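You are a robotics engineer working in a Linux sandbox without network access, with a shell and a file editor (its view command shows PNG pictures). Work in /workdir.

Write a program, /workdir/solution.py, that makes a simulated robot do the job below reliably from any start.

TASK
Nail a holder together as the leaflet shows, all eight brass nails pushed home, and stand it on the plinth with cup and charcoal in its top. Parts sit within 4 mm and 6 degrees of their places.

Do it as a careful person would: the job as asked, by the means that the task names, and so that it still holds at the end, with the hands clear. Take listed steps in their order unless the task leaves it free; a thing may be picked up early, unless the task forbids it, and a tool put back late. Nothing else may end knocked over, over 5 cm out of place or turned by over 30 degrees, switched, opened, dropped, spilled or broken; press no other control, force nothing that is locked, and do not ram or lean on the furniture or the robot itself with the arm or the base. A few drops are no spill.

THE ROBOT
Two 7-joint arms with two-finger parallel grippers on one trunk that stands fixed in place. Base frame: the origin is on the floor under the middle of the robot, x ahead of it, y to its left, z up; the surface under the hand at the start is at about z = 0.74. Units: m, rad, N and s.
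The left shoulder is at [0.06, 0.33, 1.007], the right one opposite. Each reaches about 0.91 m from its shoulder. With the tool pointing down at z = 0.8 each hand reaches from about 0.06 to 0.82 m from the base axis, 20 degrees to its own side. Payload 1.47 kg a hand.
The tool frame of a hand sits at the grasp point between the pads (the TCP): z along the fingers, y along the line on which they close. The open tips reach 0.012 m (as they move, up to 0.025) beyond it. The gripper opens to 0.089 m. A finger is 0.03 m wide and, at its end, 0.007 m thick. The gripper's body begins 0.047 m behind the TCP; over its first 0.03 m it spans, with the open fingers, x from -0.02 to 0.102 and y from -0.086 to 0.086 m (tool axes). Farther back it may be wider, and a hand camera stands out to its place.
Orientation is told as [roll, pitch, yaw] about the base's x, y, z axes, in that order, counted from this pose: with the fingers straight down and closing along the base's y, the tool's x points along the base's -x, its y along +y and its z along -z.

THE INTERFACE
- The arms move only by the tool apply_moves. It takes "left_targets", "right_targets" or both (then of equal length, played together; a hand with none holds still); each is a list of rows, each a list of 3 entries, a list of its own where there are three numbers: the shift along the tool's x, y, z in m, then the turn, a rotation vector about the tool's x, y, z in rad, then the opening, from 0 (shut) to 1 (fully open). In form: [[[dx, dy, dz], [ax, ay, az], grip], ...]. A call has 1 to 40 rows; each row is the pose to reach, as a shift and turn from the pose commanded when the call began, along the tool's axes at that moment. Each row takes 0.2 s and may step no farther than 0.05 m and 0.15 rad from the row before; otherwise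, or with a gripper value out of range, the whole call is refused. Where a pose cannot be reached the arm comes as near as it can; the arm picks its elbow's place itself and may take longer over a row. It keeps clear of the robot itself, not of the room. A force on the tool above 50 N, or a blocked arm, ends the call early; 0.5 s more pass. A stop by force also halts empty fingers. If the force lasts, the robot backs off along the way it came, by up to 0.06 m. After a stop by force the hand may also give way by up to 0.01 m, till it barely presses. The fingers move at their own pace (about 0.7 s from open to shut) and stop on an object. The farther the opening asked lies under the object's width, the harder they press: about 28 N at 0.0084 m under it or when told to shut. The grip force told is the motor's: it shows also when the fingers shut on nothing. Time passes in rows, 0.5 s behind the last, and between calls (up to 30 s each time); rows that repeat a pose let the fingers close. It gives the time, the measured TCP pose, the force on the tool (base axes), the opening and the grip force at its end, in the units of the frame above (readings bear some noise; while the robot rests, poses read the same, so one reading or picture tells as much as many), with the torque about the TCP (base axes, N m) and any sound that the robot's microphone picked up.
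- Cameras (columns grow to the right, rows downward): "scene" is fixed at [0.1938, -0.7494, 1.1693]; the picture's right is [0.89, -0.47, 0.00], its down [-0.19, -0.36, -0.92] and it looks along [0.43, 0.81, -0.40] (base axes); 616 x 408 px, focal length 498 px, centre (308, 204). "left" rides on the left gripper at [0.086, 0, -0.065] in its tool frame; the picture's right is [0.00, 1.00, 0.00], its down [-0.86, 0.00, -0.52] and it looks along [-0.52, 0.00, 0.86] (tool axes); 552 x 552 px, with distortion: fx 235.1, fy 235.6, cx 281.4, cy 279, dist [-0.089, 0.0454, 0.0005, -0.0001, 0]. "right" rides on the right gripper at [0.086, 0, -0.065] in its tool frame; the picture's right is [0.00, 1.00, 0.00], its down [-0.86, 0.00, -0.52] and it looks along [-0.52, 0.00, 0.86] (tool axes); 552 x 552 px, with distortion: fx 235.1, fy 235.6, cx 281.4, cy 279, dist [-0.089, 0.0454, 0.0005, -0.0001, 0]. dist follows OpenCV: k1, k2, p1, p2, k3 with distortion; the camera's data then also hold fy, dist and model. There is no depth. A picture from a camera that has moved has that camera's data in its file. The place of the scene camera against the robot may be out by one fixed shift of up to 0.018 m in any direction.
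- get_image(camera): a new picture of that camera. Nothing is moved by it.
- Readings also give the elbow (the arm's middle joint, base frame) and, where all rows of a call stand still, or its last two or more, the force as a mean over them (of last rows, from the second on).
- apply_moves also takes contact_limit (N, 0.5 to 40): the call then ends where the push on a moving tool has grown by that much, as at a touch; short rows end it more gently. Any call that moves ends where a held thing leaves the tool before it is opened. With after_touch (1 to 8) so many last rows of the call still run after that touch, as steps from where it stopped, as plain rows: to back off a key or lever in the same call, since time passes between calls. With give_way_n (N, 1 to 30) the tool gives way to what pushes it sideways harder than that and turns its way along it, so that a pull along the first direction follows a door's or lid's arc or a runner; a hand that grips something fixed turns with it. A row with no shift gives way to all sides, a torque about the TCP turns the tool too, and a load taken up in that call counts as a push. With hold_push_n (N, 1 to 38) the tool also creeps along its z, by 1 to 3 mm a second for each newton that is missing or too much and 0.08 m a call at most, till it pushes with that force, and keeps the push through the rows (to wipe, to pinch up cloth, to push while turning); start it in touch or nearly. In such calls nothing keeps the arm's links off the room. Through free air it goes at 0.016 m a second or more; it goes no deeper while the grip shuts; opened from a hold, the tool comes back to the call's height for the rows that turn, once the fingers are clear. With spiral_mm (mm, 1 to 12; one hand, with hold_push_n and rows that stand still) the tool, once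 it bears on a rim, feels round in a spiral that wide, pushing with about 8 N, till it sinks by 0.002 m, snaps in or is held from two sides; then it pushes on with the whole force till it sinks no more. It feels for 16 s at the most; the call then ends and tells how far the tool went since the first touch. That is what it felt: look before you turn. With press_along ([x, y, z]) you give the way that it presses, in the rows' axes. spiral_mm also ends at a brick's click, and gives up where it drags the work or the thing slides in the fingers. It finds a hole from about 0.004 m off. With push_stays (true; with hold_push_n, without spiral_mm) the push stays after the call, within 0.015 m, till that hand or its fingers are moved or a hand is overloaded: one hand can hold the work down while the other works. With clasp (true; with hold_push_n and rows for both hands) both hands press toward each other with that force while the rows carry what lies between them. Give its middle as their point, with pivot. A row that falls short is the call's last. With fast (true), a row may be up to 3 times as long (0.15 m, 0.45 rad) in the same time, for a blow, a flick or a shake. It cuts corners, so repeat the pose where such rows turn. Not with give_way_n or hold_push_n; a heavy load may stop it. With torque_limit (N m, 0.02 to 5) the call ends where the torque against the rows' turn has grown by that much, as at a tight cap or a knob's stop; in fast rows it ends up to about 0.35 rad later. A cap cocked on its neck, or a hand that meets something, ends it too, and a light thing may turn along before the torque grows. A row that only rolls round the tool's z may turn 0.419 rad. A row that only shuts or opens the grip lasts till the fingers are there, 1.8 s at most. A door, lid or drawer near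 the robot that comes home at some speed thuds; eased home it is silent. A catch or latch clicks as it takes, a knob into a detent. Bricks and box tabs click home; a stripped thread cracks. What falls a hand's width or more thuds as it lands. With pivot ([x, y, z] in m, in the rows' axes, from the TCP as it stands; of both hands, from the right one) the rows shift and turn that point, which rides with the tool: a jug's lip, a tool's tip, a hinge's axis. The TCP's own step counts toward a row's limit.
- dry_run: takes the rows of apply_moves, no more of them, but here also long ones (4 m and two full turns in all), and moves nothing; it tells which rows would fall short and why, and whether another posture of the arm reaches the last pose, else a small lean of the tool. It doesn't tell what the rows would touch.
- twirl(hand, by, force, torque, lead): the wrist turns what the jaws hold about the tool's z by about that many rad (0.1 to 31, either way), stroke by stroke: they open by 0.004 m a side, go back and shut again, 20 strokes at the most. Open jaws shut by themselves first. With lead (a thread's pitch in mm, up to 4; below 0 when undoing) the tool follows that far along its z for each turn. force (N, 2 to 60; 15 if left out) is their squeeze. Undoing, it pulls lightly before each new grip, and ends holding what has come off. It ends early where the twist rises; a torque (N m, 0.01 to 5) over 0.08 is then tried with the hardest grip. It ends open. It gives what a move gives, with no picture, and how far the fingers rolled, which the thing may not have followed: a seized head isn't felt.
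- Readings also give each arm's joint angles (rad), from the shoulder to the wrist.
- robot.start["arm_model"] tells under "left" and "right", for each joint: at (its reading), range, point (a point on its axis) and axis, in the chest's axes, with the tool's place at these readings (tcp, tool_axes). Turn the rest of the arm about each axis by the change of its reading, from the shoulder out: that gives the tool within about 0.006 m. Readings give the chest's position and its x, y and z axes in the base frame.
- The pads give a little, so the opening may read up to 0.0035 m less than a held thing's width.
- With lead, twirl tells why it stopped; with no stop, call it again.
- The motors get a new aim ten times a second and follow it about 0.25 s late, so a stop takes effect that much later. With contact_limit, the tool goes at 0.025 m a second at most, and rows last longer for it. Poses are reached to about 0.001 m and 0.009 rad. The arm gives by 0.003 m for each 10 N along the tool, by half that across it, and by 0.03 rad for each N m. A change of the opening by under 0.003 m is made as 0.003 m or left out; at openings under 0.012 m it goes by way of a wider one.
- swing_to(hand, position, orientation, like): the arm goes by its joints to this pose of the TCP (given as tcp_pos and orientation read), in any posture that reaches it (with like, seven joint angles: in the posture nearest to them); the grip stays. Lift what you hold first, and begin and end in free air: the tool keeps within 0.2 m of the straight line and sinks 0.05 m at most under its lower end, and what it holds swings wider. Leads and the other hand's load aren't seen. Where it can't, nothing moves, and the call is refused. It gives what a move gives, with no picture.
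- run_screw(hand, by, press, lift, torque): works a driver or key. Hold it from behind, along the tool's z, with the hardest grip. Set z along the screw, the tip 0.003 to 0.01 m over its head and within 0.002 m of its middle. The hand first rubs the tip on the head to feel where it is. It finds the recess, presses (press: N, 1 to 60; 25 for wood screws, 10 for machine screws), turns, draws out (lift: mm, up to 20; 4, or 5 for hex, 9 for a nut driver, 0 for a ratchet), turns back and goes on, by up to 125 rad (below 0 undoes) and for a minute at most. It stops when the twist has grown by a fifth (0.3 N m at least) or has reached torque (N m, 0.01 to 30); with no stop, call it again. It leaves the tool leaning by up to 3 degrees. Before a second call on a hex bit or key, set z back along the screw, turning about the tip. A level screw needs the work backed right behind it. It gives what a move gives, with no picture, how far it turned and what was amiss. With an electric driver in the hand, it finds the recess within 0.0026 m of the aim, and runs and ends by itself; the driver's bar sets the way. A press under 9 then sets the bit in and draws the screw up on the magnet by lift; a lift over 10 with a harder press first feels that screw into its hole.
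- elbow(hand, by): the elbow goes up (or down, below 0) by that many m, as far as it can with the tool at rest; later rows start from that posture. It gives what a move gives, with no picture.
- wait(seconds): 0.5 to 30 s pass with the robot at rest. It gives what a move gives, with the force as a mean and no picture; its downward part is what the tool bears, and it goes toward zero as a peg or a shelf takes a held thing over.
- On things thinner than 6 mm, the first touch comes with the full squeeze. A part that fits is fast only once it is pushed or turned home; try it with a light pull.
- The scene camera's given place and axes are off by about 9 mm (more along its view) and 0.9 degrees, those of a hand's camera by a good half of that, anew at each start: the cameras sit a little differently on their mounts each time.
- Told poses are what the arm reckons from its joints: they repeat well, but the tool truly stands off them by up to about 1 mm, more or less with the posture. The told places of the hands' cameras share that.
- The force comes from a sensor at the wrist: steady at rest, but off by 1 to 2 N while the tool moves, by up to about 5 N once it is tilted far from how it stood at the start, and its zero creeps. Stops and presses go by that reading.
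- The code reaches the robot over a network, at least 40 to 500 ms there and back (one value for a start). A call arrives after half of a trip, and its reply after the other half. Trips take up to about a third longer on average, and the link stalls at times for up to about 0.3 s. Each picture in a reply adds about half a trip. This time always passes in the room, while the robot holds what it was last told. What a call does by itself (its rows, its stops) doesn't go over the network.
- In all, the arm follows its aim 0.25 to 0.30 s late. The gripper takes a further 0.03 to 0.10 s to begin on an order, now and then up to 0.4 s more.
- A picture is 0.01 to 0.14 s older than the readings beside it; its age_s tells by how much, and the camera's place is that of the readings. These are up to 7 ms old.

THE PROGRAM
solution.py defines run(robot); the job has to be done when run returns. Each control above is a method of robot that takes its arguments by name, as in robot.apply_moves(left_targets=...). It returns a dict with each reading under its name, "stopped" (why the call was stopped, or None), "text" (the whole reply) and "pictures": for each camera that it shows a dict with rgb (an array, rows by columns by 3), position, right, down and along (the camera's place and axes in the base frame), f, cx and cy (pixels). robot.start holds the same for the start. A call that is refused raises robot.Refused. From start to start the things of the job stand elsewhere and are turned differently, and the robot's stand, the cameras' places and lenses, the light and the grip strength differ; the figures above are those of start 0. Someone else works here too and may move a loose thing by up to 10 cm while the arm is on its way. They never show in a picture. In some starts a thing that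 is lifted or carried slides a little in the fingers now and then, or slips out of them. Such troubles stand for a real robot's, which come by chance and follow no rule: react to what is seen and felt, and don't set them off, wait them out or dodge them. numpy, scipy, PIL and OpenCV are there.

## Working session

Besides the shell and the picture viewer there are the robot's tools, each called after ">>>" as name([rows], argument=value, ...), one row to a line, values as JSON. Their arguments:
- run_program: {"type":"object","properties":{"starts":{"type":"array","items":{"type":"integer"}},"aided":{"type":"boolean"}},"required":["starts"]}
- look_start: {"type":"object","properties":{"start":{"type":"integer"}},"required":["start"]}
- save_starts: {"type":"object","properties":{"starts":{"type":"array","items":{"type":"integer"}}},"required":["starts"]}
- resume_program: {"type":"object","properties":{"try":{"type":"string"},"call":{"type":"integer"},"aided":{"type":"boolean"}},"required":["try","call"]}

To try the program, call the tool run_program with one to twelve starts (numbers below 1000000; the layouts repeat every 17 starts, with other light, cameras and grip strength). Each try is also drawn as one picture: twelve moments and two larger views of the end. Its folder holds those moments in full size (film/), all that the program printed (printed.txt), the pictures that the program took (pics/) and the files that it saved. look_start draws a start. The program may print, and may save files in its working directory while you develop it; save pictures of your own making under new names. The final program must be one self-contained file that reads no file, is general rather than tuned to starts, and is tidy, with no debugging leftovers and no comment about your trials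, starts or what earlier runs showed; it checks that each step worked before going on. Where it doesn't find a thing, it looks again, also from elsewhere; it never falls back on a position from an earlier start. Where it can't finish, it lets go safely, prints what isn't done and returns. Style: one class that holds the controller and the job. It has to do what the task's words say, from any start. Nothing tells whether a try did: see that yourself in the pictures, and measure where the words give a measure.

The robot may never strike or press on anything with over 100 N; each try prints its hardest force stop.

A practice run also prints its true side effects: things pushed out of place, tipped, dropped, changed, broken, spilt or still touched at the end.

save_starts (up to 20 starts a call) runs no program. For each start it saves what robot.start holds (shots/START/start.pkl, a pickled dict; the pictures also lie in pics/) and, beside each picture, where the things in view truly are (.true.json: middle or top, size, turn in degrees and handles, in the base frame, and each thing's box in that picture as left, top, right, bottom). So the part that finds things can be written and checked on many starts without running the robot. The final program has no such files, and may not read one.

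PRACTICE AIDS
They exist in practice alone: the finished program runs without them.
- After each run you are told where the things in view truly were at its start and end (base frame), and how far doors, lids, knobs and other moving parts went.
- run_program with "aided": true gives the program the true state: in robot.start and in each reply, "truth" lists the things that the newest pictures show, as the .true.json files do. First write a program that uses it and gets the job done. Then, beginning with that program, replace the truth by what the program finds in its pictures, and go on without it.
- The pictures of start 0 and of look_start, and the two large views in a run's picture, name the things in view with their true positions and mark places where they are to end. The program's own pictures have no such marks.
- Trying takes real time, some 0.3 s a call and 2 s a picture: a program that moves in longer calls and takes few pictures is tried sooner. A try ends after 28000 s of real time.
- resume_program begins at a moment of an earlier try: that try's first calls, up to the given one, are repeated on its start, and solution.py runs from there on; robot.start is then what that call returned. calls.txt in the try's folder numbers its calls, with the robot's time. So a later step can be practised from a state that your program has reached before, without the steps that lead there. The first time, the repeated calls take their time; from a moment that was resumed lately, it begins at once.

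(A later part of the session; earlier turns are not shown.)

```bash
cd /workdir && cat src/a_math.py src/b_shape.py src/c_parts.py
```

```text
import functools
import itertools
from types import SimpleNamespace

import cv2
import numpy as np
from scipy.spatial import ConvexHull
from scipy.spatial.distance import cdist
from scipy.spatial.transform import Rotation

MM = 0.001
DEG = np.pi / 180
LEFT, RIGHT = "left", "right"
OTHER = {LEFT: RIGHT, RIGHT: LEFT}


# Poses are 4 x 4 matrices.

def shift(x=0.0, y=0.0, z=0.0):
    pose = np.eye(4)
    pose[:3, 3] = x, y, z
    return pose


def turn(x=0.0, y=0.0, z=0.0):
    pose = np.eye(4)
    pose[:3, :3] = cv2.Rodrigues(np.array([x, y, z], float))[0]
    return pose


def inverse(pose):
    out = np.eye(4)
    out[:3, :3] = pose[:3, :3].T
    out[:3, 3] = -pose[:3, 3] @ pose[:3, :3]
    return out


def rotvec(pose):
    return Rotation.from_matrix(pose[:3, :3]).as_rotvec()


def carry(pose, points):
    return np.asarray(points, float) @ pose[:3, :3].T + pose[:3, 3]


def placed(pose, position):
    out = pose.copy()
    out[:3, 3] = position
    return out


def heading(pose):
    return np.arctan2(pose[1, 0], pose[0, 0])


def norm(v):
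    return np.linalg.norm(v, axis=-1)


def unit(v):
    return v / np.maximum(norm(v), 1e-12)[..., None]


def dot(a, b):
    return (a * b).sum(-1)


def wrap(angle):
    return (angle + np.pi) % (2 * np.pi) - np.pi


DOWN = np.diag([-1.0, 1.0, -1.0, 1.0])


# Arm kinematics, from the model that the robot tells.

def arm_from(model, chest):
    tool = np.eye(4)
    tool[:3, :3] = Rotation.from_matrix(np.transpose(model["tool_axes"])).as_matrix()
    tool[:3, 3] = model["tcp"]
    return SimpleNamespace(at=np.array(model["at"]), range=np.array(model["range"]), tool=chest @ tool,
                           point=carry(chest, model["point"]), axis=unit(np.array(model["axis"]) @ chest[:3, :3].T))


def hinge(arm, joint, angles):
    """The motions of one joint turned by each of the angles."""
    out = np.tile(np.eye(4), (len(angles), 1, 1))
    skew = np.cross(np.eye(3), arm.axis[joint])
    out[:, :3, :3] += np.sin(angles)[:, None, None] * skew + (1 - np.cos(angles))[:, None, None] * (skew @ skew)
    out[:, :3, 3] = arm.point[joint] - out[:, :3, :3] @ arm.point[joint]
    return out


def each(motions, point):
    return motions[:, :3, :3] @ point + motions[:, :3, 3]


def forward(arm, postures):
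    """Tool poses, elbows and wrists for rows of joint angles."""
    change = np.atleast_2d(postures) - arm.at
    chain = list(itertools.accumulate((hinge(arm, j, change[:, j]) for j in range(7)), np.matmul))
    return chain[6] @ arm.tool, each(chain[2], arm.point[3]), each(chain[3], arm.point[4])


def angle_about(axis, a, b):
    return np.arctan2(dot(np.cross(a, b), axis), dot(a, b) - dot(a, axis) * dot(b, axis))


def two_hinges(first, second, a, b, branch):
    """Angles about two axes at right angles that take a to b, and whether there are any."""
    along_first, along_second = dot(b, first), dot(a, second)
    rest = dot(b, b) - along_first ** 2 - along_second ** 2
    between = (along_first[:, None] * first + along_second[:, None] * second
               + (branch * np.sqrt(np.maximum(rest, 0)))[:, None] * np.cross(first, second))
    return angle_about(first, between, b), angle_about(second, a, between), rest >= 0


def postures_for(arm, pose, count=180):
    """Rows of joint angles that reach the pose, spread over the arm's self-motion."""
    shoulder, elbow, wrist = arm.point[0], arm.point[3], arm.point[4]
    last = np.linspace(*arm.range[6], count) - arm.at[6]
    six = pose @ inverse(arm.tool) @ hinge(arm, 6, -last)
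    upper, fore = shoulder - elbow, wrist - elbow
    cosine = (dot(upper, upper) + dot(fore, fore) - norm(each(six, wrist) - shoulder) ** 2) / (2 * norm(upper) * norm(fore))
    pick = np.repeat(np.flatnonzero(abs(cosine) < 1), 4)
    if not len(pick):
        return np.zeros((0, 7))
    six, q = six[pick], np.zeros((len(pick), 7))
    bend = angle_about(arm.axis[3], upper, fore)
    q[:, 6], q[:, 3] = last[pick], np.sign(bend) * np.arccos(cosine[pick]) - bend
    q[:, 5], q[:, 4], good = two_hinges(-arm.axis[5], -arm.axis[4], each(hinge(arm, 3, -q[:, 3]), shoulder) - wrist,
                                        each(np.linalg.inv(six), shoulder) - wrist, np.resize([1, 1, -1, -1], len(q)))
    ball = (six @ hinge(arm, 5, -q[:, 5]) @ hinge(arm, 4, -q[:, 4]) @ hinge(arm, 3, -q[:, 3]))[:, :3, :3]
    q[:, 0], q[:, 1], _ = two_hinges(arm.axis[0], arm.axis[1], np.tile(arm.axis[2], (len(q), 1)),
                                     ball @ arm.axis[2], np.resize([1, -1], len(q)))
    rest = (hinge(arm, 1, -q[:, 1]) @ hinge(arm, 0, -q[:, 0]))[:, :3, :3] @ ball
    q[:, 2] = angle_about(arm.axis[2], arm.axis[1], rest @ arm.axis[1])
    middle = arm.range.mean(1)
    q = wrap(q + arm.at - middle) + middle
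    return q[good & (q > arm.range[:, 0]).all(1) & (q < arm.range[:, 1]).all(1)]


# Shapes: corners, edges with the normals of their two faces, and convex solids as rows of planes.

def convex(corners):
    corners = np.array(corners, float) * MM
    hull = ConvexHull(corners)
    edges, faces = [], []
    for i, neighbours in enumerate(hull.neighbors):
        for k, j in enumerate(neighbours):
            if j > i and hull.equations[i, :3] @ hull.equations[j, :3] < 0.96:
                edges.append(np.delete(hull.simplices[i], k))
                faces.append(hull.equations[[i, j], :3])
    return SimpleNamespace(corners=corners, edges=np.array(edges), faces=np.array(faces),
                           solids=[np.unique(hull.equations.round(5), axis=0)])


def box(x, y, z):
    return convex(list(itertools.product(x, y, z)))


def ring(outline, face):
    """The edges of a closed outline that runs anticlockwise round its material; face is 1 on top, -1 below."""
    corners = np.array(outline, float) * MM
    index = np.arange(len(corners))
    outward = unit(np.cross(np.roll(corners, -1, 0) - corners, [0, 0, 1]))
    return SimpleNamespace(corners=corners, edges=np.c_[index, np.roll(index, -1)], solids=[],
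                           faces=np.stack([outward, np.tile([0.0, 0.0, face], (len(index), 1))], 1))


def filling(shape):
    """The same body without edges."""
    return SimpleNamespace(corners=shape.corners, edges=shape.edges[:0], faces=shape.faces[:0], solids=shape.solids)


def union(*shapes):
    first = np.cumsum([0] + [len(s.corners) for s in shapes])
    return SimpleNamespace(corners=np.vstack([s.corners for s in shapes]),
                           edges=np.vstack([s.edges + n for s, n in zip(shapes, first)]),
                           faces=np.vstack([s.faces for s in shapes]), solids=sum((s.solids for s in shapes), []))


def solids_at(shape, pose):
    back = inverse(pose)
    return [planes @ back for planes in shape.solids]


def moved(shape, pose):
    return SimpleNamespace(corners=carry(pose, shape.corners), edges=shape.edges,
                           faces=shape.faces @ pose[:3, :3].T, solids=solids_at(shape, pose))


def edge_samples(shape, spacing=3 * MM):
    """Points along the edges, with the edges' directions and faces."""
    start, end = shape.corners[shape.edges[:, 0]], shape.corners[shape.edges[:, 1]]
    counts = np.round(norm(end - start) / spacing - 0.3).astype(int)
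    edge = np.repeat(np.arange(len(counts)), counts)
    part = np.concatenate([(np.arange(n) + 0.7) / (n + 0.4) for n in counts])[:, None]
    return SimpleNamespace(points=start[edge] * (1 - part) + end[edge] * part, along=unit(end - start)[edge],
                           faces=shape.faces[edge], edge=edge, part=part)


def hidden(eye, points, solids):
    """Which points have a solid between themselves and the eye."""
    out = np.zeros(len(points), bool)
    rays = points - eye
    for planes in solids:
        height, rate = planes[:, :3] @ eye + planes[:, 3] + 0.3 * MM, rays @ planes[:, :3].T
        crossing = -height / np.where(abs(rate) < 1e-12, 1e-12, rate)
        out |= np.where(rate <= -1e-12, crossing, 0).max(1) < np.where(rate > -1e-12, crossing, 1).min(1)
    return out


def gap_to(points, solids):
    """A lower bound of each point's distance from the solids."""
    out = np.full(points.shape[:-1], np.inf)
    for planes in solids:
        out = np.minimum(out, (points @ planes[:, :3].T + planes[:, 3]).max(-1))
    return out


def tip_reach(width):
    """How far the finger tips stand beyond the TCP at an opening."""
    return np.sqrt(0.055 ** 2 - (width / 2 - 0.0085) ** 2) - 0.0298


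def hand_shape(width, margin=0.0):
    """Fingers, knuckles and body of a hand, in its tool frame."""
    half, tip, m = width / 2 / MM, tip_reach(width) / MM, margin / MM
    parts = [convex([(x * a, y * b, z) for x, y, z in ((25 + m, 52 + m, m - 46), (37 + m, 52 + m, -150))
                     for a in (-1, 1) for b in (-1, 1)])]
    for side in (-1, 1):
        parts.append(box((-16 - m, 16 + m), (side * (half - m), side * (half + 7 + m)), (tip - 55, tip + m)))
        parts.append(box((-9 - m, 9 + m), (side * half, side * (half + 14 + m)), (tip - 55, tip - 11 + m)))
        parts.append(convex([(x, side * y, z) for x in (-17 - m, 17 + m) for y, z in (
            (half - m, tip - 42 + m), (half + 19 + m, tip - 42 + m), (half * 0.8 + 52 + m, tip - 64 - half / 3 + m),
            (half * 0.8 + 52 + m, -85), (10, -85))]))
    return union(*parts)


def filled(corners):
    """Points all over a convex body."""
    pairs = np.array(list(itertools.combinations(corners, 2)))
    return np.vstack([corners] + [pairs[:, 0] * part + pairs[:, 1] * (1 - part) for part in (0.25, 0.5, 0.75)])


@functools.lru_cache(None)
def hand_probes(width_mm):
    """Points that stand for the hand in its tool frame, and the room that each needs."""
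    half, tip = width_mm / 2, tip_reach(width_mm * MM) / MM
    bodies = [(6, [(x * a, 52 * b, z) for x, z in ((25, -45), (37, -150)) for a in (-1, 1) for b in (-1, 1)]),
              (5, list(itertools.product((-59, -35), (-17, 17), (-120, -80))))]
    for side in (-1, 1):
        bodies += [(0.5, [(a * x, side * y, z) for a in (-1, 1) for y in (half, half + 6.5) for x, z in ((13, tip), (15.5, tip - 4))]),
                   (1, list(itertools.product((-15.5, 15.5), (side * half, side * (half + 6.5)), (tip - 42, tip - 8)))),
                   (1, list(itertools.product((-9, 9), [side * (half + 13)], (tip - 42, tip - 12)))),
                   (3, [(x, side * y, z) for x in (-16, 16) for y, z in (
                       (half + 2, tip - 43), (half + 19, tip - 43), (half * 0.8 + 51, tip - 64 - half / 3))])]
    groups = [(room, filled(np.array(corners, float))) for room, corners in bodies]
    groups += [(27, [(92, 0, -82)]), (14, [(70, 0, -97), (52, 0, -108)]), (55, [(0, 0, z) for z in (-170, -210, -250)])]
    return (np.vstack([points for _, points in groups]) * MM,
            np.concatenate([np.full(len(points), room) for room, points in groups]) * MM)


# The things, in mm. Panels, holder and bays have x toward the wide end, y across the holder and z up as they lie in the jig.

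THICK = 7.5
FLARE, RISE = 0.083, 0.062
HOLE_X = 50


def half_width(x):
    return 41.6 + FLARE * x


def half_depth(x):
    return 28.2 + RISE * x


def slab(outline, low, high, fillings):
    return union(ring([(x, y, high) for x, y in outline], 1), ring([(x, y, low) for x, y in outline], -1),
                 *[filling(convex([(x, y, z) for x, y in part for z in (low, high)])) for part in fillings])


def panel_shape(end, half, horn, notch, narrow, wide):
    side = [(notch - end, -narrow), (-end, horn - half(-end)), (-end, -half(-end)),
            (end, -half(end)), (end, horn - half(end)), (end - notch, -wide)]
    middle = [(x, s * half(x)) for x in (notch - end, end - notch) for s in (-1, 1)]
    return slab(side + [(x, -y) for x, y in side[::-1]], -THICK / 2, THICK / 2,
                [middle, side[1:5], [(x, -y) for x, y in side[1:5]]])


def jig_shape():
    def wall(x):
        return half_width(x) + 0.7

    parts = [ring([(-106, -149.4, 12), (88, -149.4, 12), (88, 149.4, 12), (-106, 149.4, 12)], 1),
             filling(box((-106, 88), (-149.4, 149.4), (0, 12)))]
    for y0, floor in ((75, 33.7), (-75, 21.4)):
        parts.append(convex([(x, y0 + s * (wall(x) + 10), z) for x in (-88, 88) for s in (-1, 1) for z in (12, floor - RISE * x)]))
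        for s, (e, inner) in itertools.product((-1, 1), ((-1, 27.2), (1, 40.2))):
            def profile(x, thickness):
                low, top = floor - RISE * x, 97.4 + RISE * x
                return (0, low), (thickness, low), (thickness, top), (2.3, top), (0, top - 2.9)

            parts.append(convex([(x, y0 + s * (wall(x) + d), z) for x in (e * 63.6, e * 88) for d, z in profile(x, 10)]))
            parts.append(convex([(e * (80 + d), y0 + s * y, z) for y in (inner, wall(e * 80)) for d, z in profile(e * 84, 8)]))
    parts.append(convex([(x, 75 + s * (33.2 + FLARE * x - d), z - RISE * x) for x in (-48.9, 48.9) for s in (-1, 1)
                         for d, z in ((0, 33.7), (0, 59.9), (2.9, 64.8))]))
    for e in (-1, 1):
        parts.append(convex([(e * x, 75 + s * wall(e * x), 33.7 - RISE * e * 80 + z) for s in (-1, 1)
                             for x, z in ((77, 0), (82.1, 0), (82.1, 13.4), (80, 13.4), (77, 7.6))]))
    return union(*parts)


def plinth_shape():
    half = [(46, -46), (46, -24.4), (39, -15.8), (39, 15.8), (46, 24.4), (46, 46)]
    base = slab(half + [(-x, -y) for x, y in half], 0, 17.5,
                [list(itertools.product(x, y)) for x, y in (((-39, 39), (-46, 46)), ((-46, 46), (24, 46)), ((-46, 46), (-46, -24)))])
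    return union(base, convex([(a * (22 - d), b * (26 - d), z) for a in (-1, 1) for b in (-1, 1)
                               for d, z in ((0, 17.5), (0, 36.8), (2.7, 41.5))]))


def cup_shape():
    def rim(x, y, z):
        half = [(x, 4 - y), (x, y - 4), (x - 4, y), (4 - x, y)]
        return [(a, b, z) for a, b in half] + [(-a, -b, z) for a, b in half]

    return union(ring(rim(28.2, 35.5, 40), 1), filling(convex(rim(28.2, 35.5, 40) + rim(23.8, 30.4, 0))),
                 *[box((s * 28.2, s * 42), (-19, 19), (39.3, 40.1)) for s in (-1, 1)])


def circle(radius, count):
    return [(radius * np.cos(a), radius * np.sin(a)) for a in np.arange(count) * 2 * np.pi / count]


KEYHOLE = [(-18.3, 0), (-13.5, 9), (-7, 13.6), (-3, 11), (7.5, 13.5), (15, 11.5), (21, 6.3), (23.4, 0)]
FACE_PANEL = union(panel_shape(79, half_width, 6.4, 12.9, 15.5, 26.7),
                   ring([(x, y, THICK / 2) for x, y in KEYHOLE] + [(x, -y, THICK / 2) for x, y in KEYHOLE[-2:0:-1]], 1))
SIDE_PANEL = moved(panel_shape(75.7, half_depth, 4.8, 10, 9.7, 17.5), turn(x=90 * DEG))
JIG, PLINTH, CUP = jig_shape(), plinth_shape(), cup_shape()
CHARCOAL = slab(circle(16.7, 16), 0, 16, [circle(16.7, 16)])
NAIL_BLOCK = box((-40, 40), (-75, 75), (0, 13))
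SLOTTED_BLOCK = box((-50, 50), (-42, 42), (0, 28))
RACK = box((-43, 43), (-110, 110), (0, 19.5))
LEAFLET = union(convex([(x, y, z) for y in (-211, 211) for x, z in ((0, 1), (148, 265), (151, 264), (3, 0))]),
                filling(convex([(x, y, z) for y in (-200, 200) for x, z in ((3, 0), (149, 262), (153, 262), (195, 0))])))

# Places: the panels in the holder, the holder in the bays and on the plinth, the cup in the holder.
SIDE_PLACES = [shift(y=s * (half_width(0) - THICK / 2) * MM) @ turn(z=s * np.arctan(FLARE)) for s in (-1, 1)]
FACE_PLACE = shift(z=(half_depth(0) + THICK / 2) * MM) @ turn(y=-np.arctan(RISE))
OVER = turn(x=np.pi)
HOLES = np.array([(x, s * (half_width(x) - THICK / 2), THICK / 2) for x in (-HOLE_X, HOLE_X) for s in (-1, 1)]) * MM
BAY_A, BAY_B = shift(0, 75 * MM, 62 * MM), shift(0, -75 * MM, 62 * MM)
ON_PLINTH = shift(z=96.5 * MM) @ turn(y=-90 * DEG)
CUP_PLACE = turn(y=90 * DEG) @ shift(z=(66 - 39.3) * MM)
SIDES = union(*[moved(SIDE_PANEL, place) for place in SIDE_PLACES])
TROUGH = union(SIDES, moved(FACE_PANEL, FACE_PLACE))
HOLDER = union(TROUGH, moved(FACE_PANEL, OVER @ FACE_PLACE))

# How the loose things rest, above the table top.
SIDE_REST = shift(z=40.3 * MM) @ turn(y=-np.arctan(RISE))
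FACE_REST = shift(z=23.6 * MM)

# The hands.
WIDE_OPEN = 0.0888
EYE = np.array([0.086, 0, -0.065])
SIGHT = unit(np.array([-0.3, 0, 1]))
AROUND = np.array([(x, y, 0) for x, y in circle(15 * MM, 6)])
HAND_BULK = union(box((-18, 18), (-60, 60), (-45, 25)), box((-60, 40), (-85, 85), (-150, -45)),
                  box((30, 112), (-15, 15), (-125, -62)), box((-90, 90), (-90, 90), (-310, -150)))
```

```bash
cd /workdir && cat src/d_view.py src/f_job.py
```

```text
# Pictures. A view holds a picture, its lens, the tool's pose and the camera's pose.

def project(view, points, camera=None):
    camera = view.camera if camera is None else camera
    local = (points - camera[:3, 3]) @ camera[:3, :3]
    depth = np.maximum(local[..., 2], 1e-4)
    x, y = np.clip(local[..., 0] / depth, -3, 3), np.clip(local[..., 1] / depth, -3, 3)
    k1, k2, p1, p2, k3 = view.dist
    r = np.minimum(x * x + y * y, view.widest)
    gain = 1 + r * (k1 + r * (k2 + r * k3))
    bent = np.stack([x * gain + 2 * p1 * x * y + p2 * (r + 2 * x * x), y * gain + p1 * (r + 2 * y * y) + 2 * p2 * x * y], -1)
    return bent * view.focal + view.centre


def sample(image, pixels):
    flat = pixels.reshape(len(pixels), -1, 2).astype(np.float32)
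    return cv2.remap(image, flat, None, cv2.INTER_LINEAR).reshape(pixels.shape[:-1] + image.shape[2:])


def free_of_hand(view, margin):
    """The pixels that the hand itself doesn't cover."""
    free = np.zeros(view.rgb.shape[:2], np.float32)
    free[4:-4, 4:-4] = 1
    grid = np.stack(np.meshgrid(np.arange(0, free.shape[1], 4), np.arange(0, free.shape[0], 4)), -1) + 1.5
    eye = view.camera[:3, 3]
    covered = hidden(eye, eye + 0.3 * rays_of(view, grid), solids_at(hand_shape(view.width, margin), view.tool))
    covered = cv2.resize(covered.reshape(grid.shape[:2]).astype(np.float32), free.shape[::-1])
    return free * (covered < 0.3)


def rays_of(view, pixels):
    lens = np.array([[view.focal[0], 0, view.centre[0]], [0, view.focal[1], view.centre[1]], [0, 0, 1]])
    flat = cv2.undistortPointsIter(np.reshape(pixels, (-1, 1, 2)).astype(float), lens, view.dist, None, None, (3, 20, 1e-4))
    return unit(np.c_[flat[:, 0], np.ones(len(flat))] @ view.camera[:3, :3].T)


def in_sight(view, points, solids=()):
    if not len(points):
        return np.zeros(0, bool)
    seen = sample(view.free, project(view, points)) > 0.99
    seen[seen] = ~hidden(view.camera[:3, 3], points[seen], solids)
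    return seen


def visible_edges(view, samples, pose, solids):
    points = carry(pose, samples.points)
    facing = dot(samples.faces @ pose[:3, :3].T, unit(view.camera[:3, 3] - points)[:, None])
    index = np.flatnonzero(facing.max(1) > 0.12)
    return index[in_sight(view, points[index], solids)]


def find_edges(view, points, along, reach):
    """For points on model edges: the nearby picture edge, the direction across it, and its strength from 0 to 1."""
    pixels = project(view, points)
    tangent = unit(project(view, points + along * MM) - pixels)
    across = tangent[:, ::-1] * [1, -1]
    steps = np.arange(-reach - 1, reach + 1.1, 0.5)
    line = pixels[:, None] + steps[:, None] * across[:, None]
    profile = sum(sample(view.tone, line + k * tangent[:, None]) for k in (-1.5, -0.5, 0.5, 1.5)) / 4
    slope = norm(profile[:, 2:] - profile[:, :-2])
    before, here, after, steps = slope[:, :-2], slope[:, 1:-1], slope[:, 2:], steps[2:-2]
    merit = np.sqrt(here) * (here >= before) * (here > after) * np.exp(-(steps / reach) ** 2)
    rows, best = np.arange(len(pixels)), merit.argmax(1)
    before, here, after = before[rows, best], here[rows, best], after[rows, best]
    offset = steps[best] + np.clip(0.25 * (after - before) / np.maximum(2 * here - before - after, 1e-6), -0.25, 0.25)
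    strength = np.clip((here - 0.015) / 0.06, 0, 1) * (merit[rows, best] > 0)
    return pixels + offset[:, None] * across, across, strength


def solve(misfit, weights, spread, tolerance, start):
    """Robust least squares for small changes that are expected within their spread."""
    change = start.copy()
    base = misfit(change)
    slopes = np.stack([(misfit(change + step) - base) / 1e-5 for step in 1e-5 * np.eye(len(change))], 1)
    prior = np.diag(1 / np.square(spread))
    for _ in range(6):
        trust = weights / (1 + ((base + slopes @ (change - start)) / tolerance) ** 2) ** 2
        change = start - np.linalg.solve(slopes.T @ (slopes * trust[:, None]) + prior, slopes.T @ (base * trust) + prior @ start)
    return change


def nudge(change):
    return shift(*change[:3]) @ turn(*change[3:6])


def told_camera(picture):
    told = np.eye(4)
    told[:3, :3] = Rotation.from_matrix(np.transpose([picture["right"], picture["down"], picture["along"]])).as_matrix()
    return placed(told, picture["position"])


def make_view(picture, mount, correction, width, margin):
    rgb = np.asarray(picture["rgb"], np.float32)
    told = told_camera(picture)
    view = SimpleNamespace(rgb=rgb, tone=cv2.GaussianBlur(np.sqrt(rgb + 8) / 5, (0, 0), 0.6), width=width,
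                           told=told, camera=told @ correction, tool=told @ inverse(mount),
                           dist=np.array(picture.get("dist", np.zeros(5)), float),
                           focal=np.array([picture["f"], picture.get("fy", picture["f"])]),
                           centre=np.array([picture["cx"], picture["cy"]]) - 0.5)
    view.widest = 1.3 * np.sum((view.centre / view.focal) ** 2)
    view.free = free_of_hand(view, margin)
    return view


def fit_pose(views, shape, pose, spread, around=(), reaches=(5, 3, 2, 1.5), calibrate=False):
    """Lays a shape's edges on those in the views.

    The spread says how far the pose may move and turn along its own axes. Gives the pose, the share
    of the edges that agree, and (when calibrating) what is to be added to the cameras' poses.
    """
    samples = edge_samples(shape, 2 * MM)
    spread = np.maximum(np.r_[spread, [5 * MM] * 3 + [0.01] * 3] if calibrate else spread, 1e-7) * 0.3
    change, agreement = np.zeros(len(spread)), 0.0

    def camera(view, c):
        return view.camera @ nudge(c[6:]) if calibrate else view.camera

    def misfit(c):
        points = carry(pose @ nudge(c), samples.points)
        return np.concatenate([dot(project(v, points[i], camera(v, c)) - at, across) for v, i, at, across, _ in found])

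    for reach in reaches:
        now, found = pose @ nudge(change), []
        for view in views:
            trial = SimpleNamespace(**{**vars(view), "camera": camera(view, change)})
            index = visible_edges(trial, samples, now, solids_at(shape, now) + list(around))
            if len(index):
                found.append((view, index) + find_edges(trial, carry(now, samples.points[index]),
                                                        samples.along[index] @ now[:3, :3].T, reach))
        if sum(len(f[1]) for f in found) < 20:
            return pose, 0.0, np.eye(4)
        strength = np.concatenate([f[4] for f in found])
        change = solve(misfit, strength, spread, 0.6 * reach, change)
        agreement = np.mean(strength * np.exp(-misfit(change) ** 2))
    return pose @ nudge(change), agreement, nudge(change[6:]) if calibrate else np.eye(4)


def ground_grid(low, high, cell):
    return np.stack(np.meshgrid(np.arange(low[0], high[0], cell), np.arange(low[1], high[1], cell)), -1)


def at_height(grid, z):
    return np.concatenate([grid, np.full(grid.shape[:-1] + (1,), z)], -1)


def grain_at(views, grid, z):
    """How the pictures' edges run on a level plane: doubled directions, at most 1 long."""
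    total, count = np.zeros(grid.shape, np.float32), np.zeros(grid.shape[:2], np.float32)
    for view in views:
        pixels = project(view, at_height(grid, z))
        plan = cv2.GaussianBlur(sample(view.tone, pixels), (0, 0), 0.7)
        gx, gy = cv2.Sobel(plan, -1, 1, 0) / 8, cv2.Sobel(plan, -1, 0, 1) / 8
        xx, yy, xy = dot(gx, gx), dot(gy, gy), dot(gx, gy)
        weight = cv2.erode(sample(view.free, pixels), np.ones((5, 5))) / (1 + (norm(at_height(grid, z) - view.camera[:3, 3]) / 0.4) ** 4)
        total += np.dstack([xx - yy, 2 * xy]) * (weight / (xx + yy + 0.002))[..., None]
        count += weight
    return total / (count[..., None] + 0.05)


def search(views, shape, rest, low, high, yaws, count, cell=2.5 * MM):
    """The likeliest poses of a shape that lies as in rest, anywhere between two corners and at any of the yaws."""
    lying = moved(shape, rest)
    samples = edge_samples(lying, 2 * cell)
    upper = (samples.faces[:, :, 2].max(1) > 0.9) & ~hidden(np.array([0, 0, 50.0]), samples.points, lying.solids)
    points, along = samples.points[upper], samples.along[upper]
    size = int(norm(points[:, :2]).max() / cell) + 2
    grid = ground_grid(np.asarray(low[:2]) - size * cell, np.asarray(high[:2]) + size * cell, cell)
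    levels = np.round(points[:, 2] / (4 * MM))
    grain = {level: grain_at(views, grid, points[levels == level, 2].mean()).transpose(2, 0, 1).copy() for level in set(levels)}
    rows, columns = grid.shape[0] - 2 * size, grid.shape[1] - 2 * size
    scores = np.zeros((len(yaws), rows, columns), np.float32)
    for score, yaw in zip(scores, yaws):
        cells = np.round(carry(turn(z=yaw), points)[:, :2] / cell).astype(int) + size
        for (i, j), level, angle in zip(cells, levels, 2 * (np.arctan2(along[:, 1], along[:, 0]) + yaw)):
            window = grain[level][:, j:j + rows, i:i + columns]
            score -= cv2.addWeighted(window[0], np.cos(angle), window[1], np.sin(angle), 0)
    poses = []
    for _ in range(count):
        k, j, i = np.unravel_index(scores.argmax(), scores.shape)
        poses.append((scores[k, j, i] / len(points), shift(*grid[j + size, i + size]) @ turn(z=yaws[k]) @ rest))
        scores[abs(wrap(yaws - yaws[k])) < 0.5, max(j - 6, 0):j + 7, max(i - 6, 0):i + 7] = -np.inf
    return poses


class Trouble(Exception):
    """A step didn't work."""


def thing(name, shape, pose):
    return SimpleNamespace(name=name, shape=shape, pose=pose, size=norm(shape.corners).max())


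class Job:
    """The controller of the two arms, and the job that they do."""

    def __init__(self, robot):
        self.robot = robot
        self.readings = dict(robot.start)
        chest = shift(*self.readings["chest position"])
        chest[:3, :3] = Rotation.from_matrix(np.transpose(self.readings["chest axes"])).as_matrix()
        self.arm = {hand: arm_from(self.readings["arm_model"][hand], chest) for hand in OTHER}
        self.aim = {hand: self.measured(hand) for hand in OTHER}
        self.opening = {hand: WIDE_OPEN for hand in OTHER}
        self.mounts = {hand: [] for hand in OTHER}
        self.correction = {hand: None for hand in OTHER}
        self.load = {hand: None for hand in OTHER}
        self.things = {}
        self.table = 0.74

    # Readings

    def measured(self, hand):
        pose = np.eye(4)
        pose[:3, :3] = Rotation.from_euler("xyz", self.readings[hand + "_orientation"]).as_matrix()
        return placed(pose @ DOWN, self.readings[hand + "_tcp_pos"])

    def joints(self, hand):
        return np.array(self.readings[hand + "_joint angles"])

    def width(self, hand):
        return self.readings[hand + "_width"]

    def force(self, hand):
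        return np.array(self.readings[hand + "_force"])

    # Planning

    def solids(self, *skip):
        return [planes for name, item in self.things.items() if name not in skip for planes in solids_at(item.shape, item.pose)]

    def gaps(self, points, skip=(), hand=None):
        """How far points are from the table and the things and, if a hand is named, from its partner."""
        gaps = points[..., 2] - self.table
        items = [item for name, item in self.things.items() if name not in skip]
        if hand:
            other = OTHER[hand]
            items.append(thing(other, HAND_BULK, self.aim[other]))
            if self.load[other]:
                items.append(thing(other, self.load[other].shape, self.aim[other] @ self.load[other].pose))
        for item in items:
            near = norm(points - item.pose[:3, 3]) < item.size + 0.09
            if near.any():
                gaps[near] = np.minimum(gaps[near], gap_to(carry(inverse(item.pose), points[near]), item.shape.solids))
        return gaps

    def clearance(self, poses, width, skip=(), load=None, hand=None):
        """The room to spare round a hand and its load at each of the poses."""
        points, room = hand_probes(int(round(width / MM)))
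        if load:
            outline = np.vstack([load.shape.corners, edge_samples(load.shape, 15 * MM).points])
            points, room = np.vstack([points, carry(load.pose, outline)]), np.r_[room, np.zeros(len(outline))]
        return (self.gaps(np.array([carry(pose, points) for pose in poses]), skip, hand) - room).min(1)

    def awkwardness(self, hand, postures):
        """A cost of postures: near joint limits, stretched, twisted, with a low elbow or with the arm near something."""
        arm = self.arm[hand]
        _, elbow, wrist = forward(arm, postures)
        spare = np.minimum(postures - arm.range[:, 0], arm.range[:, 1] - postures)
        longest = norm(arm.point[3] - arm.point[0]) + norm(arm.point[4] - arm.point[3])
        stretch = norm(wrist - arm.point[0])
        room = self.gaps(np.stack([elbow * part + wrist * (1 - part) for part in (0, 0.3, 0.65, 1)], 1)).min(1)
        cost = (12 * (np.maximum(0.5 - spare, 0) ** 2).sum(1) + 0.3 * postures[:, 2] ** 2 + 0.15 * postures[:, 4] ** 2
                + 40 * np.maximum(stretch - longest + 0.03, 0) + 10 * np.maximum(0.26 - stretch, 0)
                + 10 * np.maximum(arm.point[0, 2] + 0.08 - elbow[:, 2], 0))
        return np.where((spare.min(1) > 0.1) & (stretch < longest - 4 * MM) & (stretch > 0.19) & (room > 0.065), cost, np.inf)

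    def plan(self, hand, poses, near=None, haste=0.03):
        """The cost of going through poses that lie close together, and the posture to begin with."""
        later, later_cost = None, None
        for pose in poses[::-1]:
            postures = postures_for(self.arm[hand], pose, 360)
            cost = self.awkwardness(hand, postures) if len(postures) else np.zeros(0)
            postures, cost = postures[cost < np.inf], cost[cost < np.inf] / len(poses)
            if not len(postures):
                return np.inf, None
            if later is not None:
                jump = cdist(postures, later, "sqeuclidean")
                cost = cost + np.where(jump < 2.5, 0.5 * jump + later_cost, np.inf).min(1)
            later, later_cost = postures, cost
        later_cost = later_cost + haste * ((later - (self.joints(hand) if near is None else near)) ** 2).sum(1)
        return later_cost.min(), later[later_cost.argmin()]

    def cheapest(self, options, judge):
        """Of (cost, option) pairs, the best once the judge's cost is added: (cost, option, the judge's finding)."""
        best = np.inf, None, None
        for cost, option in sorted(options, key=lambda pair: pair[0]):
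            if cost + 0.15 >= best[0]:
                break
            more, finding = judge(option)
            if cost + more < best[0]:
                best = cost + more, option, finding
        return best

    def outward(self, hand, point, angle):
        """The turn that leans a hanging tool away from its shoulder."""
        x, y = unit(np.asarray(point)[:2] - self.arm[hand].point[0, :2])
        return turn(y * angle, -x * angle)

    def swing_is_clear(self, hand, start, end):
        parts = np.linspace(0, 1, 7 + int(5 * abs(end - start).max()))
        poses, _, wrists = forward(self.arm[hand], start + parts[:, None] * (end - start))
        room = np.minimum(self.clearance(poses, self.width(hand), load=self.load[hand], hand=hand), self.gaps(wrists) - 0.06)
        way = np.r_[0, np.cumsum(norm(np.diff(poses[:, :3, 3], axis=0)))] + 0.03 * parts * abs(end - start).max()
        needed = np.minimum(np.minimum(room[0] + 0.15 * way, room[-1] + 0.15 * (way[-1] - way)) - 3 * MM, 15 * MM)
        return (room >= needed).all()

    def routes(self, hand, goal):
        """Lists of postures that lead clear of everything to the goal, the short ones first."""
        arm, start = self.arm[hand], self.joints(hand)
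        if self.swing_is_clear(hand, start, goal):
            yield [goal]

        def raised(posture, up, back):
            pose = forward(arm, posture)[0][0]
            cost, found = self.plan(hand, [shift(*(unit(arm.point[0, :2] - pose[:2, 3]) * back), up) @ pose], posture, 2)
            return found if cost < np.inf else None

        for ends in ([(start + goal) / 2], [start], [goal], [start, goal], [start, (start + goal) / 2, goal]):
            for up, back in ((0.05, 0), (0.06, 0.04), (0.12, 0.04), (0.12, 0.12), (0.2, 0.1), (0.22, 0.22)):
                stops = [raised(posture, up, back) for posture in ends] + [goal]
                if all(q is not None for q in stops) and all(self.swing_is_clear(hand, a, b) for a, b in zip([start] + stops, stops)):
                    yield stops

    # Moving

    def swing(self, hand, pose, posture):
        angles = Rotation.from_matrix((pose @ DOWN)[:3, :3]).as_euler("xyz")
        self.readings.update(self.robot.swing_to(hand=hand, position=pose[:3, 3].tolist(),
                                                 orientation=angles.tolist(), like=posture.tolist()))
        self.aim[hand] = pose
        self.trace("swing", hand)  #dev
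        if self.readings["stopped"] or norm(self.measured(hand)[:3, 3] - pose[:3, 3]) > 5 * MM:
            self.aim[hand] = self.measured(hand)
            raise Trouble(f"the {hand} arm was stopped on its way")

    def travel(self, hand, pose, posture=None):
        """Takes a hand through free air to a pose."""
        if posture is None:
            cost, posture = self.plan(hand, [pose])
            if cost == np.inf:
                raise Trouble(f"a pose is out of the {hand} arm's reach")
        for _ in range(3):
            before = self.joints(hand)
            for route in itertools.islice(self.routes(hand, posture), 6):
                try:
                    for stop in route[:-1]:
                        self.swing(hand, forward(self.arm[hand], stop)[0][0], stop)
                    return self.swing(hand, pose, posture)
                except self.robot.Refused:
                    self.log("REFUSED", sys.exc_info()[1])  #dev
                    if abs(self.joints(hand) - before).max() > 0.05:
                        break
            else:
                break
        raise Trouble(f"the {hand} arm finds no free way")

    def move(self, hand, pose, step=0.04, **options):
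        """Moves a hand straight to a pose. Tells whether it got there without being stopped."""
        start = self.aim[hand]
        change = inverse(start) @ pose
        way, angle = change[:3, 3], rotvec(change)
        count = int(max(1, np.ceil(norm(angle) / 0.12), min(40, np.ceil(norm(way) / step))))
        rows = [[(way * n / count).tolist(), (angle * n / count).tolist(), self.opening[hand] / WIDE_OPEN]
                for n in range(1, count + 1)]
        self.readings.update(self.robot.apply_moves(**{hand + "_targets": rows}, **options))
        self.aim[hand] = pose
        self.trace("move", hand)  #dev
        arrived = not self.readings["stopped"] and norm(self.measured(hand)[:3, 3] - pose[:3, 3]) < 15 * MM
        if not arrived:
            self.aim[hand] = self.measured(hand)
        return arrived

    def set_fingers(self, hand, width):
        self.opening[hand] = float(np.clip(width, 0, WIDE_OPEN))
        self.move(hand, self.aim[hand])
        return self.width(hand)

    def park(self, hand):
        """Takes a hand out of its partner's way."""
        shoulder = self.arm[hand].point[0]
        spot = shift(shoulder[0] + 0.3, shoulder[1] * 1.3, self.table + 0.28)
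        if norm(self.aim[hand][:3, 3] - spot[:3, 3]) > 0.03:
            options = [(0, spot @ turn(z=yaw) @ DOWN) for yaw in np.arange(0, 360, 45) * DEG]
            _, pose, posture = self.cheapest(options, lambda option: self.plan(hand, [option]))
            self.travel(hand, pose, posture)

    # Seeing

    def picture(self, hand):
        picture = self.robot.get_image(camera=hand)["pictures"][hand]
        self.mounts[hand].append(inverse(self.measured(hand)) @ told_camera(picture))
        mount = np.mean(self.mounts[hand], 0)
        mount[:3, :3] = Rotation.from_matrix(mount[:3, :3]).as_matrix()
        known = self.correction[hand] is not None
        view = make_view(picture, mount, self.correction[hand] if known else np.eye(4), self.width(hand), (2.5 if known else 8) * MM)
        self.keep(hand, picture, view)  #dev
        return view

    def look(self, hand, point, distance, yaw=None):
        """Takes a picture of a point from above, with the hand turned as near to the yaw as it can be."""
        options = []
        for angle, lean, farther in itertools.product(np.arange(0, 360, 30) * DEG, np.arange(0, 61, 12) * DEG, (0, 0.04, 0.09)):
            pose = self.outward(hand, point, lean) @ turn(z=angle + (yaw or 0)) @ DOWN
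            sight = pose[:3, :3] @ SIGHT
            pose[:3, 3] = point - sight * (distance + farther) - pose[:3, :3] @ EYE
            cost = 4 * (1 + sight[2]) + 0.5 * lean + 15 * farther + (0 if yaw is None else abs(wrap(angle)))
            options.append((cost, pose))
        screens = [planes for planes in self.solids() if gap_to(np.array([point]), [planes])[0] > 12 * MM]

        def judge(pose):
            if self.clearance([pose], self.width(hand), load=self.load[hand], hand=hand)[0] < 12 * MM:
                return np.inf, None
            cost, posture = self.plan(hand, [pose])
            return cost + 3 * hidden(carry(pose, EYE), point + AROUND, screens).mean(), posture

        cost, pose, posture = self.cheapest(options, judge)
        if cost == np.inf:
            raise Trouble(f"the {hand} hand can't look there")
        self.travel(hand, pose, posture)
        return self.picture(hand)
```

```bash
cd /workdir && cat dev/hooks.py dev/x_survey.py dev/lib.py dev/build.py dev/crop.py dev/mont.py; ls runs runs/005_start6
```

```text
import pickle as _pk, time as _time, sys, traceback as _tb
np.set_printoptions(suppress=True, linewidth=250)
_LOG = open('log.txt', 'w'); _T0 = _time.time(); _N = [0]
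def _fmt(a):
    if isinstance(a, np.ndarray):
        if a.shape == (4, 4): return '<%s %s>' % (_fmt((a[:3, 3] / MM).round(1)), _fmt((Rotation.from_matrix(a[:3, :3]).as_euler('xyz') / DEG).round(1)))
        return '[' + ' '.join('%g' % round(float(x), 4) for x in a.ravel()) + ']'
    if isinstance(a, (float, np.floating)): return '%g' % round(float(a), 4)
    return str(a)
def _log(self, *a):
    _LOG.write('#%d %.0fs ' % (getattr(self.robot, 'n', 0), self.readings['clock']) + ' '.join(_fmt(x) for x in a) + '\n'); _LOG.flush()
def _trace(self, tag, hand):
    r = self.readings; m = self.measured(hand)
    extra = [l for l in r['text'].splitlines() if not l.startswith(('left_', 'right_', 'clock', 'chest', 'left joints', 'right joints'))]
    self.log('  .', tag, hand[0], m @ DOWN, 'e', ((m[:3, 3] - self.aim[hand][:3, 3]) / MM).round(1), 'F', self.force(hand), 'w', round(self.width(hand) / MM, 1), r[hand + '_finger_force'], *(['q', self.joints(hand).round(1)] if tag == 'swing' else []), *extra)
def _keep(self, hand, picture, view):
    p = dict(picture); p.update(cam=hand, name=sys._getframe(2).f_code.co_name + '<' + sys._getframe(3).f_code.co_name, camera=view.camera, tool=view.tool, width=view.width, truth=self.robot.truth, call=self.robot.n, aim=dict(self.aim), table=self.table,
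             things={k: v.pose for k, v in self.things.items()}, load={h: (l.name, l.pose) if l else None for h, l in self.load.items()})
    _pk.dump(p, open('p%03d.pkl' % _N[0], 'wb')); view.n = _N[0]; self.log('  . pic', _N[0], hand[0], p['name']); _N[0] += 1
Job.log, Job.trace, Job.keep = _log, _trace, _keep
class _Spy:
    def __init__(s, robot): s.r = robot; s.start = robot.start; s.Refused = robot.Refused; s.n = 0; s.truth = None
    def __getattr__(s, name):
        def call(**k):
            s.n += 1
            out = getattr(s.r, name)(**k)
            if name == 'get_image': s.truth = out.get('truth')
            return out
        return call
def run(robot):
    self=Job(_Spy(robot))
    try:
        V=[make_view(robot.start['pictures'][h],inverse(self.measured(h))@told_camera(robot.start['pictures'][h]),np.eye(4),0.0887,8*MM) for h in OTHER]
        J=search(V[:1],JIG,shift(z=0.74),(0.3,-0.3),(0.85,0.4),np.arange(-30,31,2)*DEG,1,cell=4*MM)[0][1]
        self.things['jig']=thing('jig',JIG,J); self.things['leaflet']=thing('leaflet',LEAFLET,J@shift(0.105,-0.025))
        self.things['unknown']=thing('unknown',box((-300,400),(-600,600),(0,90)),J)
        for hand,x,y,z,d,yaw in [(RIGHT,-0.1,-0.33,0,0.27,0),(RIGHT,0.11,-0.36,0,0.27,180),(RIGHT,0,-0.3,0,0.27,90),(LEFT,-0.1,0.02,0.02,0.26,0),(LEFT,0,0,0.04,0.23,90),(LEFT,-0.04,0.04,0.04,0.23,180),(LEFT,0,0.05,0.04,0.23,270),(LEFT,-0.04,0.3,0.03,0.26,270),(LEFT,-0.04,0.33,0.03,0.28,180),
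                               (RIGHT,-0.04,-0.15,0.02,0.25,90),(RIGHT,-0.11,-0.08,0.02,0.25,180),(RIGHT,-0.11,-0.12,0.02,0.25,290)]:
            try: self.look(hand,carry(J,[x,y,z]),d,yaw*DEG)
            except Trouble as e: print(e,hand,x,y)
    except Exception: print(_tb.format_exc())
    print('real',round(_time.time()-_T0))
import glob,pickle,sys,time,os
for f in sorted(glob.glob('/workdir/src/[a-z]_*.py')): pass
exec(''.join(open(f).read() for f in sorted(glob.glob('/workdir/src/[a-z]_*.py'))))
np.set_printoptions(suppress=True,linewidth=200)
def load(run): return [pickle.load(open(f,'rb')) for f in sorted(glob.glob(run+'/p[0-9]*.pkl'))]
def overlay(view,items,S=600,pad=15,gamma=0.7,others=(),window=None,spacing=2*MM):
    uv=[]; sol=sum((solids_at(s,p) for s,p in items),[])+list(others)
    for s,p in items:
        sm=edge_samples(s,spacing); i=visible_edges(view,sm,p,sol); uv.append(project(view,carry(p,sm.points[i])))
    uv=np.vstack(uv) if uv else np.zeros((0,2))
    if window is not None: c=np.array(window[:2]); h=window[2]
    elif len(uv): c=(uv.min(0)+uv.max(0))/2; h=(uv.max(0)-uv.min(0)).max()/2+pad
    else: c=np.array([276,276]); h=276
    k=S/(2*h); im=cv2.warpAffine((255*(view.rgb[:,:,::-1]/255.)**gamma).astype(np.uint8),np.array([[k,0,-(c[0]-h)*k],[0,k,-(c[1]-h)*k]]),(S,S),flags=cv2.INTER_CUBIC)
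    for q in (uv-c+h)*k: cv2.circle(im,(int(q[0]*8),int(q[1]*8)),7,(255,255,0),-1,cv2.LINE_AA,3)
    return im
def sheet(ims,cols,name='tmp/m.png',labels=None):
    ims=[np.ascontiguousarray(i) for i in ims]
    if labels is not None:
        for i,l in zip(ims,labels): cv2.putText(i,str(l),(4,16),0,0.5,(0,255,255),1,cv2.LINE_AA)
    H=max(i.shape[0] for i in ims); W=max(i.shape[1] for i in ims)
    ims=[cv2.copyMakeBorder(i,0,H-i.shape[0],0,W-i.shape[1],0) for i in ims]
    while len(ims)%cols: ims.append(np.zeros_like(ims[0]))
    cv2.imwrite('/workdir/'+name,np.vstack([np.hstack(ims[i:i+cols]) for i in range(0,len(ims),cols)]))
def shapefit(make,par,pose,views,spread,mount=None,reaches=(5,4,3,2,2,1.5,1.5),perview=False,others=(),pspread=3.0):
    names=list(par); p0=np.array([par[n] for n in names],float); n=len(names)
    base=make(**par); sm=edge_samples(base,2*MM); E=base.edges[sm.edge]
    sp=np.r_[spread,[pspread*MM]*n,[0.005]*3+[0.01]*3 if mount is not None else [1e-7]*6,([0.0003]*3+[0.001]*3)*len(views) if perview else []]
    x=np.zeros(len(sp)); cams=[v.camera.copy() for v in views]; cache={}
    def shp(x):
        key=x[6:6+n].tobytes()
        if key not in cache: cache[key]=make(**dict(zip(names,p0+x[6:6+n]/MM)))
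        return cache[key]
    def pts(x):
        C=shp(x).corners; return carry(pose@nudge(x),C[E[:,0]]*(1-sm.part)+C[E[:,1]]*sm.part)
    def cam(x,k): return cams[k]@nudge(x[6+n:12+n])@(nudge(x[12+n+6*k:]) if perview else np.eye(4))
    for reach in reaches:
        P=pts(x); T=pose@nudge(x); obs=[]; sm.points=carry(inverse(T),P)
        for k,v in enumerate(views):
            v.camera=cam(x,k); i=visible_edges(v,sm,T,solids_at(shp(x),T)+list(others))
            if len(i): obs.append((k,i)+find_edges(v,P[i],sm.along[i]@T[:3,:3].T,reach))
        def mis(x):
            P=pts(x); return np.concatenate([dot(project(views[k],P[i],cam(x,k))-f,a) for k,i,f,a,w in obs])
        w=np.concatenate([o[4] for o in obs]); x=solve(mis,w,sp,reach*0.6,x); r=mis(x)
    print('n',len(r),'score',(w*np.exp(-r*r)).mean().round(3),'med',np.median(abs(r[w>0.5])).round(3))
    for k,v in enumerate(views): v.camera=cam(x,k)
    out={k:round(float(v),2) for k,v in zip(names,p0+x[6:6+n]/MM)}; T=pose@nudge(x)
    print(out,(T[:3,3]/MM).round(1),(rotvec(T)/DEG).round(2)); 
    if mount is not None: print('mount',(x[6+n:12+n]*1000).round(2))
    return out,T
MOUNT = shift(0.0868, 0.0007, -0.0643) @ turn(y=-31.1 * DEG) @ turn(z=90 * DEG)
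import glob,sys
src=''.join(open(f).read() for f in sorted(glob.glob('/workdir/src/[a-z]_*.py')))
if len(sys.argv)>1 and sys.argv[1]=='final':
    src=''.join(l for l in src.splitlines(True) if not l.rstrip().endswith('#dev'))
else:
    src+=open('/workdir/dev/hooks.py').read()
    for f in sys.argv[1:]: src+=open(f).read()
open('/workdir/solution.py','w').write(src); compile(src,'solution.py','exec'); print('built',len(src.splitlines()))
import sys,pickle,cv2,numpy as np
# crop.py run cols size gamma idx:u,v,half ...  (unrotated, with pixel ticks)
run=sys.argv[1]; cols=int(sys.argv[2]); S=int(sys.argv[3]); gam=float(sys.argv[4]); ims=[]
for a in sys.argv[5:]:
    i,c=a.split(':'); u,v,h=map(int,c.split(','))
    im=pickle.load(open(f'{run}/p{int(i):03d}.pkl','rb'))['rgb'][:,:,::-1]
    k=S/(2*h); M=np.array([[k,0,-(u-h)*k],[0,k,-(v-h)*k]])
    im=cv2.warpAffine((255*(im/255.)**gam).astype(np.uint8),M,(S,S),flags=cv2.INTER_CUBIC)
    st=10 if h<=50 else 20 if h<=120 else 50
    for t in range((u-h)//st*st,u+h,st):
        x=int((t-u+h)*k); cv2.line(im,(x,0),(x,6),(255,255,0)); cv2.putText(im,str(t),(x-10,17),0,0.35,(255,255,0))
        for w in range((v-h)//st*st,v+h,st): cv2.circle(im,(x,int((w-v+h)*k)),1,(255,255,0),-1)
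    for t in range((v-h)//st*st,v+h,st):
        y=int((t-v+h)*k); cv2.putText(im,str(t),(1,y+4),0,0.35,(255,255,0))
    cv2.putText(im,i,(S-40,S-10),0,0.6,(0,255,255),2); ims.append(im)
while len(ims)%cols: ims.append(np.zeros_like(ims[0]))
cv2.imwrite('tmp/m.png',np.vstack([np.hstack(ims[i:i+cols]) for i in range(0,len(ims),cols)]))
import sys,pickle,cv2,numpy as np
# usage: mont.py run cols scale idx...   (pictures are turned by 180 deg)
run=sys.argv[1]; cols=int(sys.argv[2]); sc=float(sys.argv[3])
ims=[]
for a in sys.argv[4:]:
    crop=None
    if ':' in a: a,c=a.split(':'); crop=list(map(int,c.split(',')))
    p=pickle.load(open(f'{run}/p{int(a):03d}.pkl','rb')); im=p['rgb'][:,:,::-1]
    if crop: im=im[crop[1]:crop[3],crop[0]:crop[2]]
    im=cv2.resize(np.ascontiguousarray(im),None,fx=abs(sc),fy=abs(sc),interpolation=cv2.INTER_CUBIC)
    if sc<0: im=np.ascontiguousarray(im[::-1,::-1])
    cv2.putText(im,a+' '+str(p.get('name') or ''),(5,20),0,0.6,(0,255,255),2); ims.append(im)
H=max(i.shape[0] for i in ims); W=max(i.shape[1] for i in ims)
ims=[cv2.copyMakeBorder(i,0,H-i.shape[0],0,W-i.shape[1],0) for i in ims]
while len(ims)%cols: ims.append(np.zeros_like(ims[0]))
cv2.imwrite('tmp/m.png',np.vstack([np.hstack(ims[i:i+cols]) for i in range(0,len(ims),cols)]))
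runs:
002_start1
003_start0
004_start0
005_start12
005_start6

runs/005_start6:
calls.txt
film
film.png
log.txt
p000.pkl
p001.pkl
p002.pkl
p003.pkl
p004.pkl
p005.pkl
p006.pkl
p007.pkl
p008.pkl
p009.pkl
p010.pkl
p011.pkl
pics
printed.txt
solution.py
```

View /workdir/start0/pics/000_scene.png

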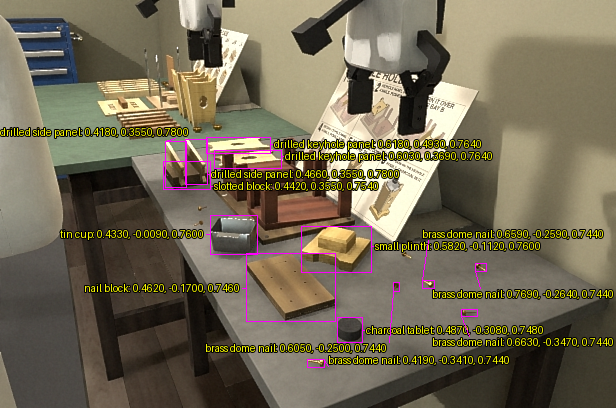

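```bash
cd /workdir && python3 dev/mont.py runs/005_start6 4 0.85 0 1 2 3 4 5 6 7 8 9 10 11; cat runs/005_start6/log.txt | cut -c1-200 | head -50
```

```text
#1 2s   . swing r <[340 -262 933.5] [0 0.1 0]> e [-0.4 -0 -0.1] F [-0.6 0.3 0.2] w 88.8 0 q [0.8 -0.7 -0.5 2.7 -0.4 1.1 -2.6]
#2 2s   . pic 0 r look<run
#3 6s   . swing r <[493.5 -295.2 927.3] [-1 12 180]> e [-0.1 -0.1 -0.3] F [-0.6 0.3 0.2] w 88.8 0 q [0.2 -0.2 -0.1 2.4 -0 0.7 0.1]
#4 6s   . pic 1 r look<run
#5 9s   . swing r <[431.9 -224.1 934.1] [-0.1 0 90]> e [-0.1 -0.5 0.5] F [-0.1 -0.4 0] w 88.8 0.1 q [0.2 -0.2 0 2.4 0 1 1.8]
#6 9s   . pic 2 r look<run
#7 11s   . swing l <[343 87.9 943.7] [0 -0.1 0.1]> e [-0.3 -0.1 -0.3] F [0 -0.2 0.1] w 88.8 0 q [0.7 -0.3 0 2.4 0 1 -2.4]
#8 11s   . pic 3 l look<run
#9 14s   . swing l <[432 88.1 934.9] [0 0 89.9]> e [-0 0.2 -0.4] F [-0.5 -0.1 0.1] w 88.8 0.1 q [0.5 -0 0.1 2.2 0 1 -1]
#10 14s   . pic 4 l look<run
#11 16s   . swing l <[345.5 126 928.2] [6.6 10 -179.4]> e [-0.1 0.3 -0.3] F [-0.2 -0.1 0] w 88.8 0 q [0.5 -0.5 0.1 2.7 0.1 0.7 0.6]
#12 16s   . pic 5 l look<run
#13 19s   . swing l <[432.3 98.4 935.5] [-0.2 -0.1 -90]> e [0.3 0.3 0.2] F [-0.3 -0.2 -0.2] w 88.8 0 q [0.6 -0.1 -0.1 2.2 -0 1 2.1]
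#14 19s   . pic 6 l look<run
#15 22s   . swing l <[392.6 356.5 953.9] [0.1 0 -90.1]> e [0.6 -0.2 -0.1] F [-0.4 -0.1 -0.3] w 88.8 0.1 q [-0 -0.5 -0.1 2.5 -0 1.1 1.5]
#16 22s   . pic 7 l look<run
#17 25s   . swing l <[386.1 398 973.2] [0.2 -0.1 -179.8]> e [-0.4 -0 0] F [-0.2 -0.2 0.3] w 88.8 0.1 q [-0.1 -0.5 -0.1 2.5 -0 1.1 -0.2]
#18 25s   . pic 8 l look<run
#19 27s   . swing r <[391.9 -67.8 934.8] [-0.1 0 90.1]> e [-0.1 0 0.3] F [0 -0.4 0] w 88.8 0.2 q [0.6 -0.1 0 2.3 0 1 2.2]
#20 27s   . pic 9 r look<run
#21 30s   . swing r <[307.1 -11.9 934.8] [-0.2 -0.1 -180]> e [-0.7 0.1 0.3] F [-0.2 0 -0.3] w 88.8 0 q [0.9 -0.2 0 2.3 0 1 0.9]
#22 30s   . pic 10 r look<run
#23 33s   . swing r <[326.8 -65.9 934.5] [0.1 0.3 -69.9]> e [-0 -0.6 0] F [-0.1 0 0] w 88.8 0 q [0.8 -0.3 -0 2.4 -0 1 -1.1]
#24 33s   . pic 11 r look<run
```

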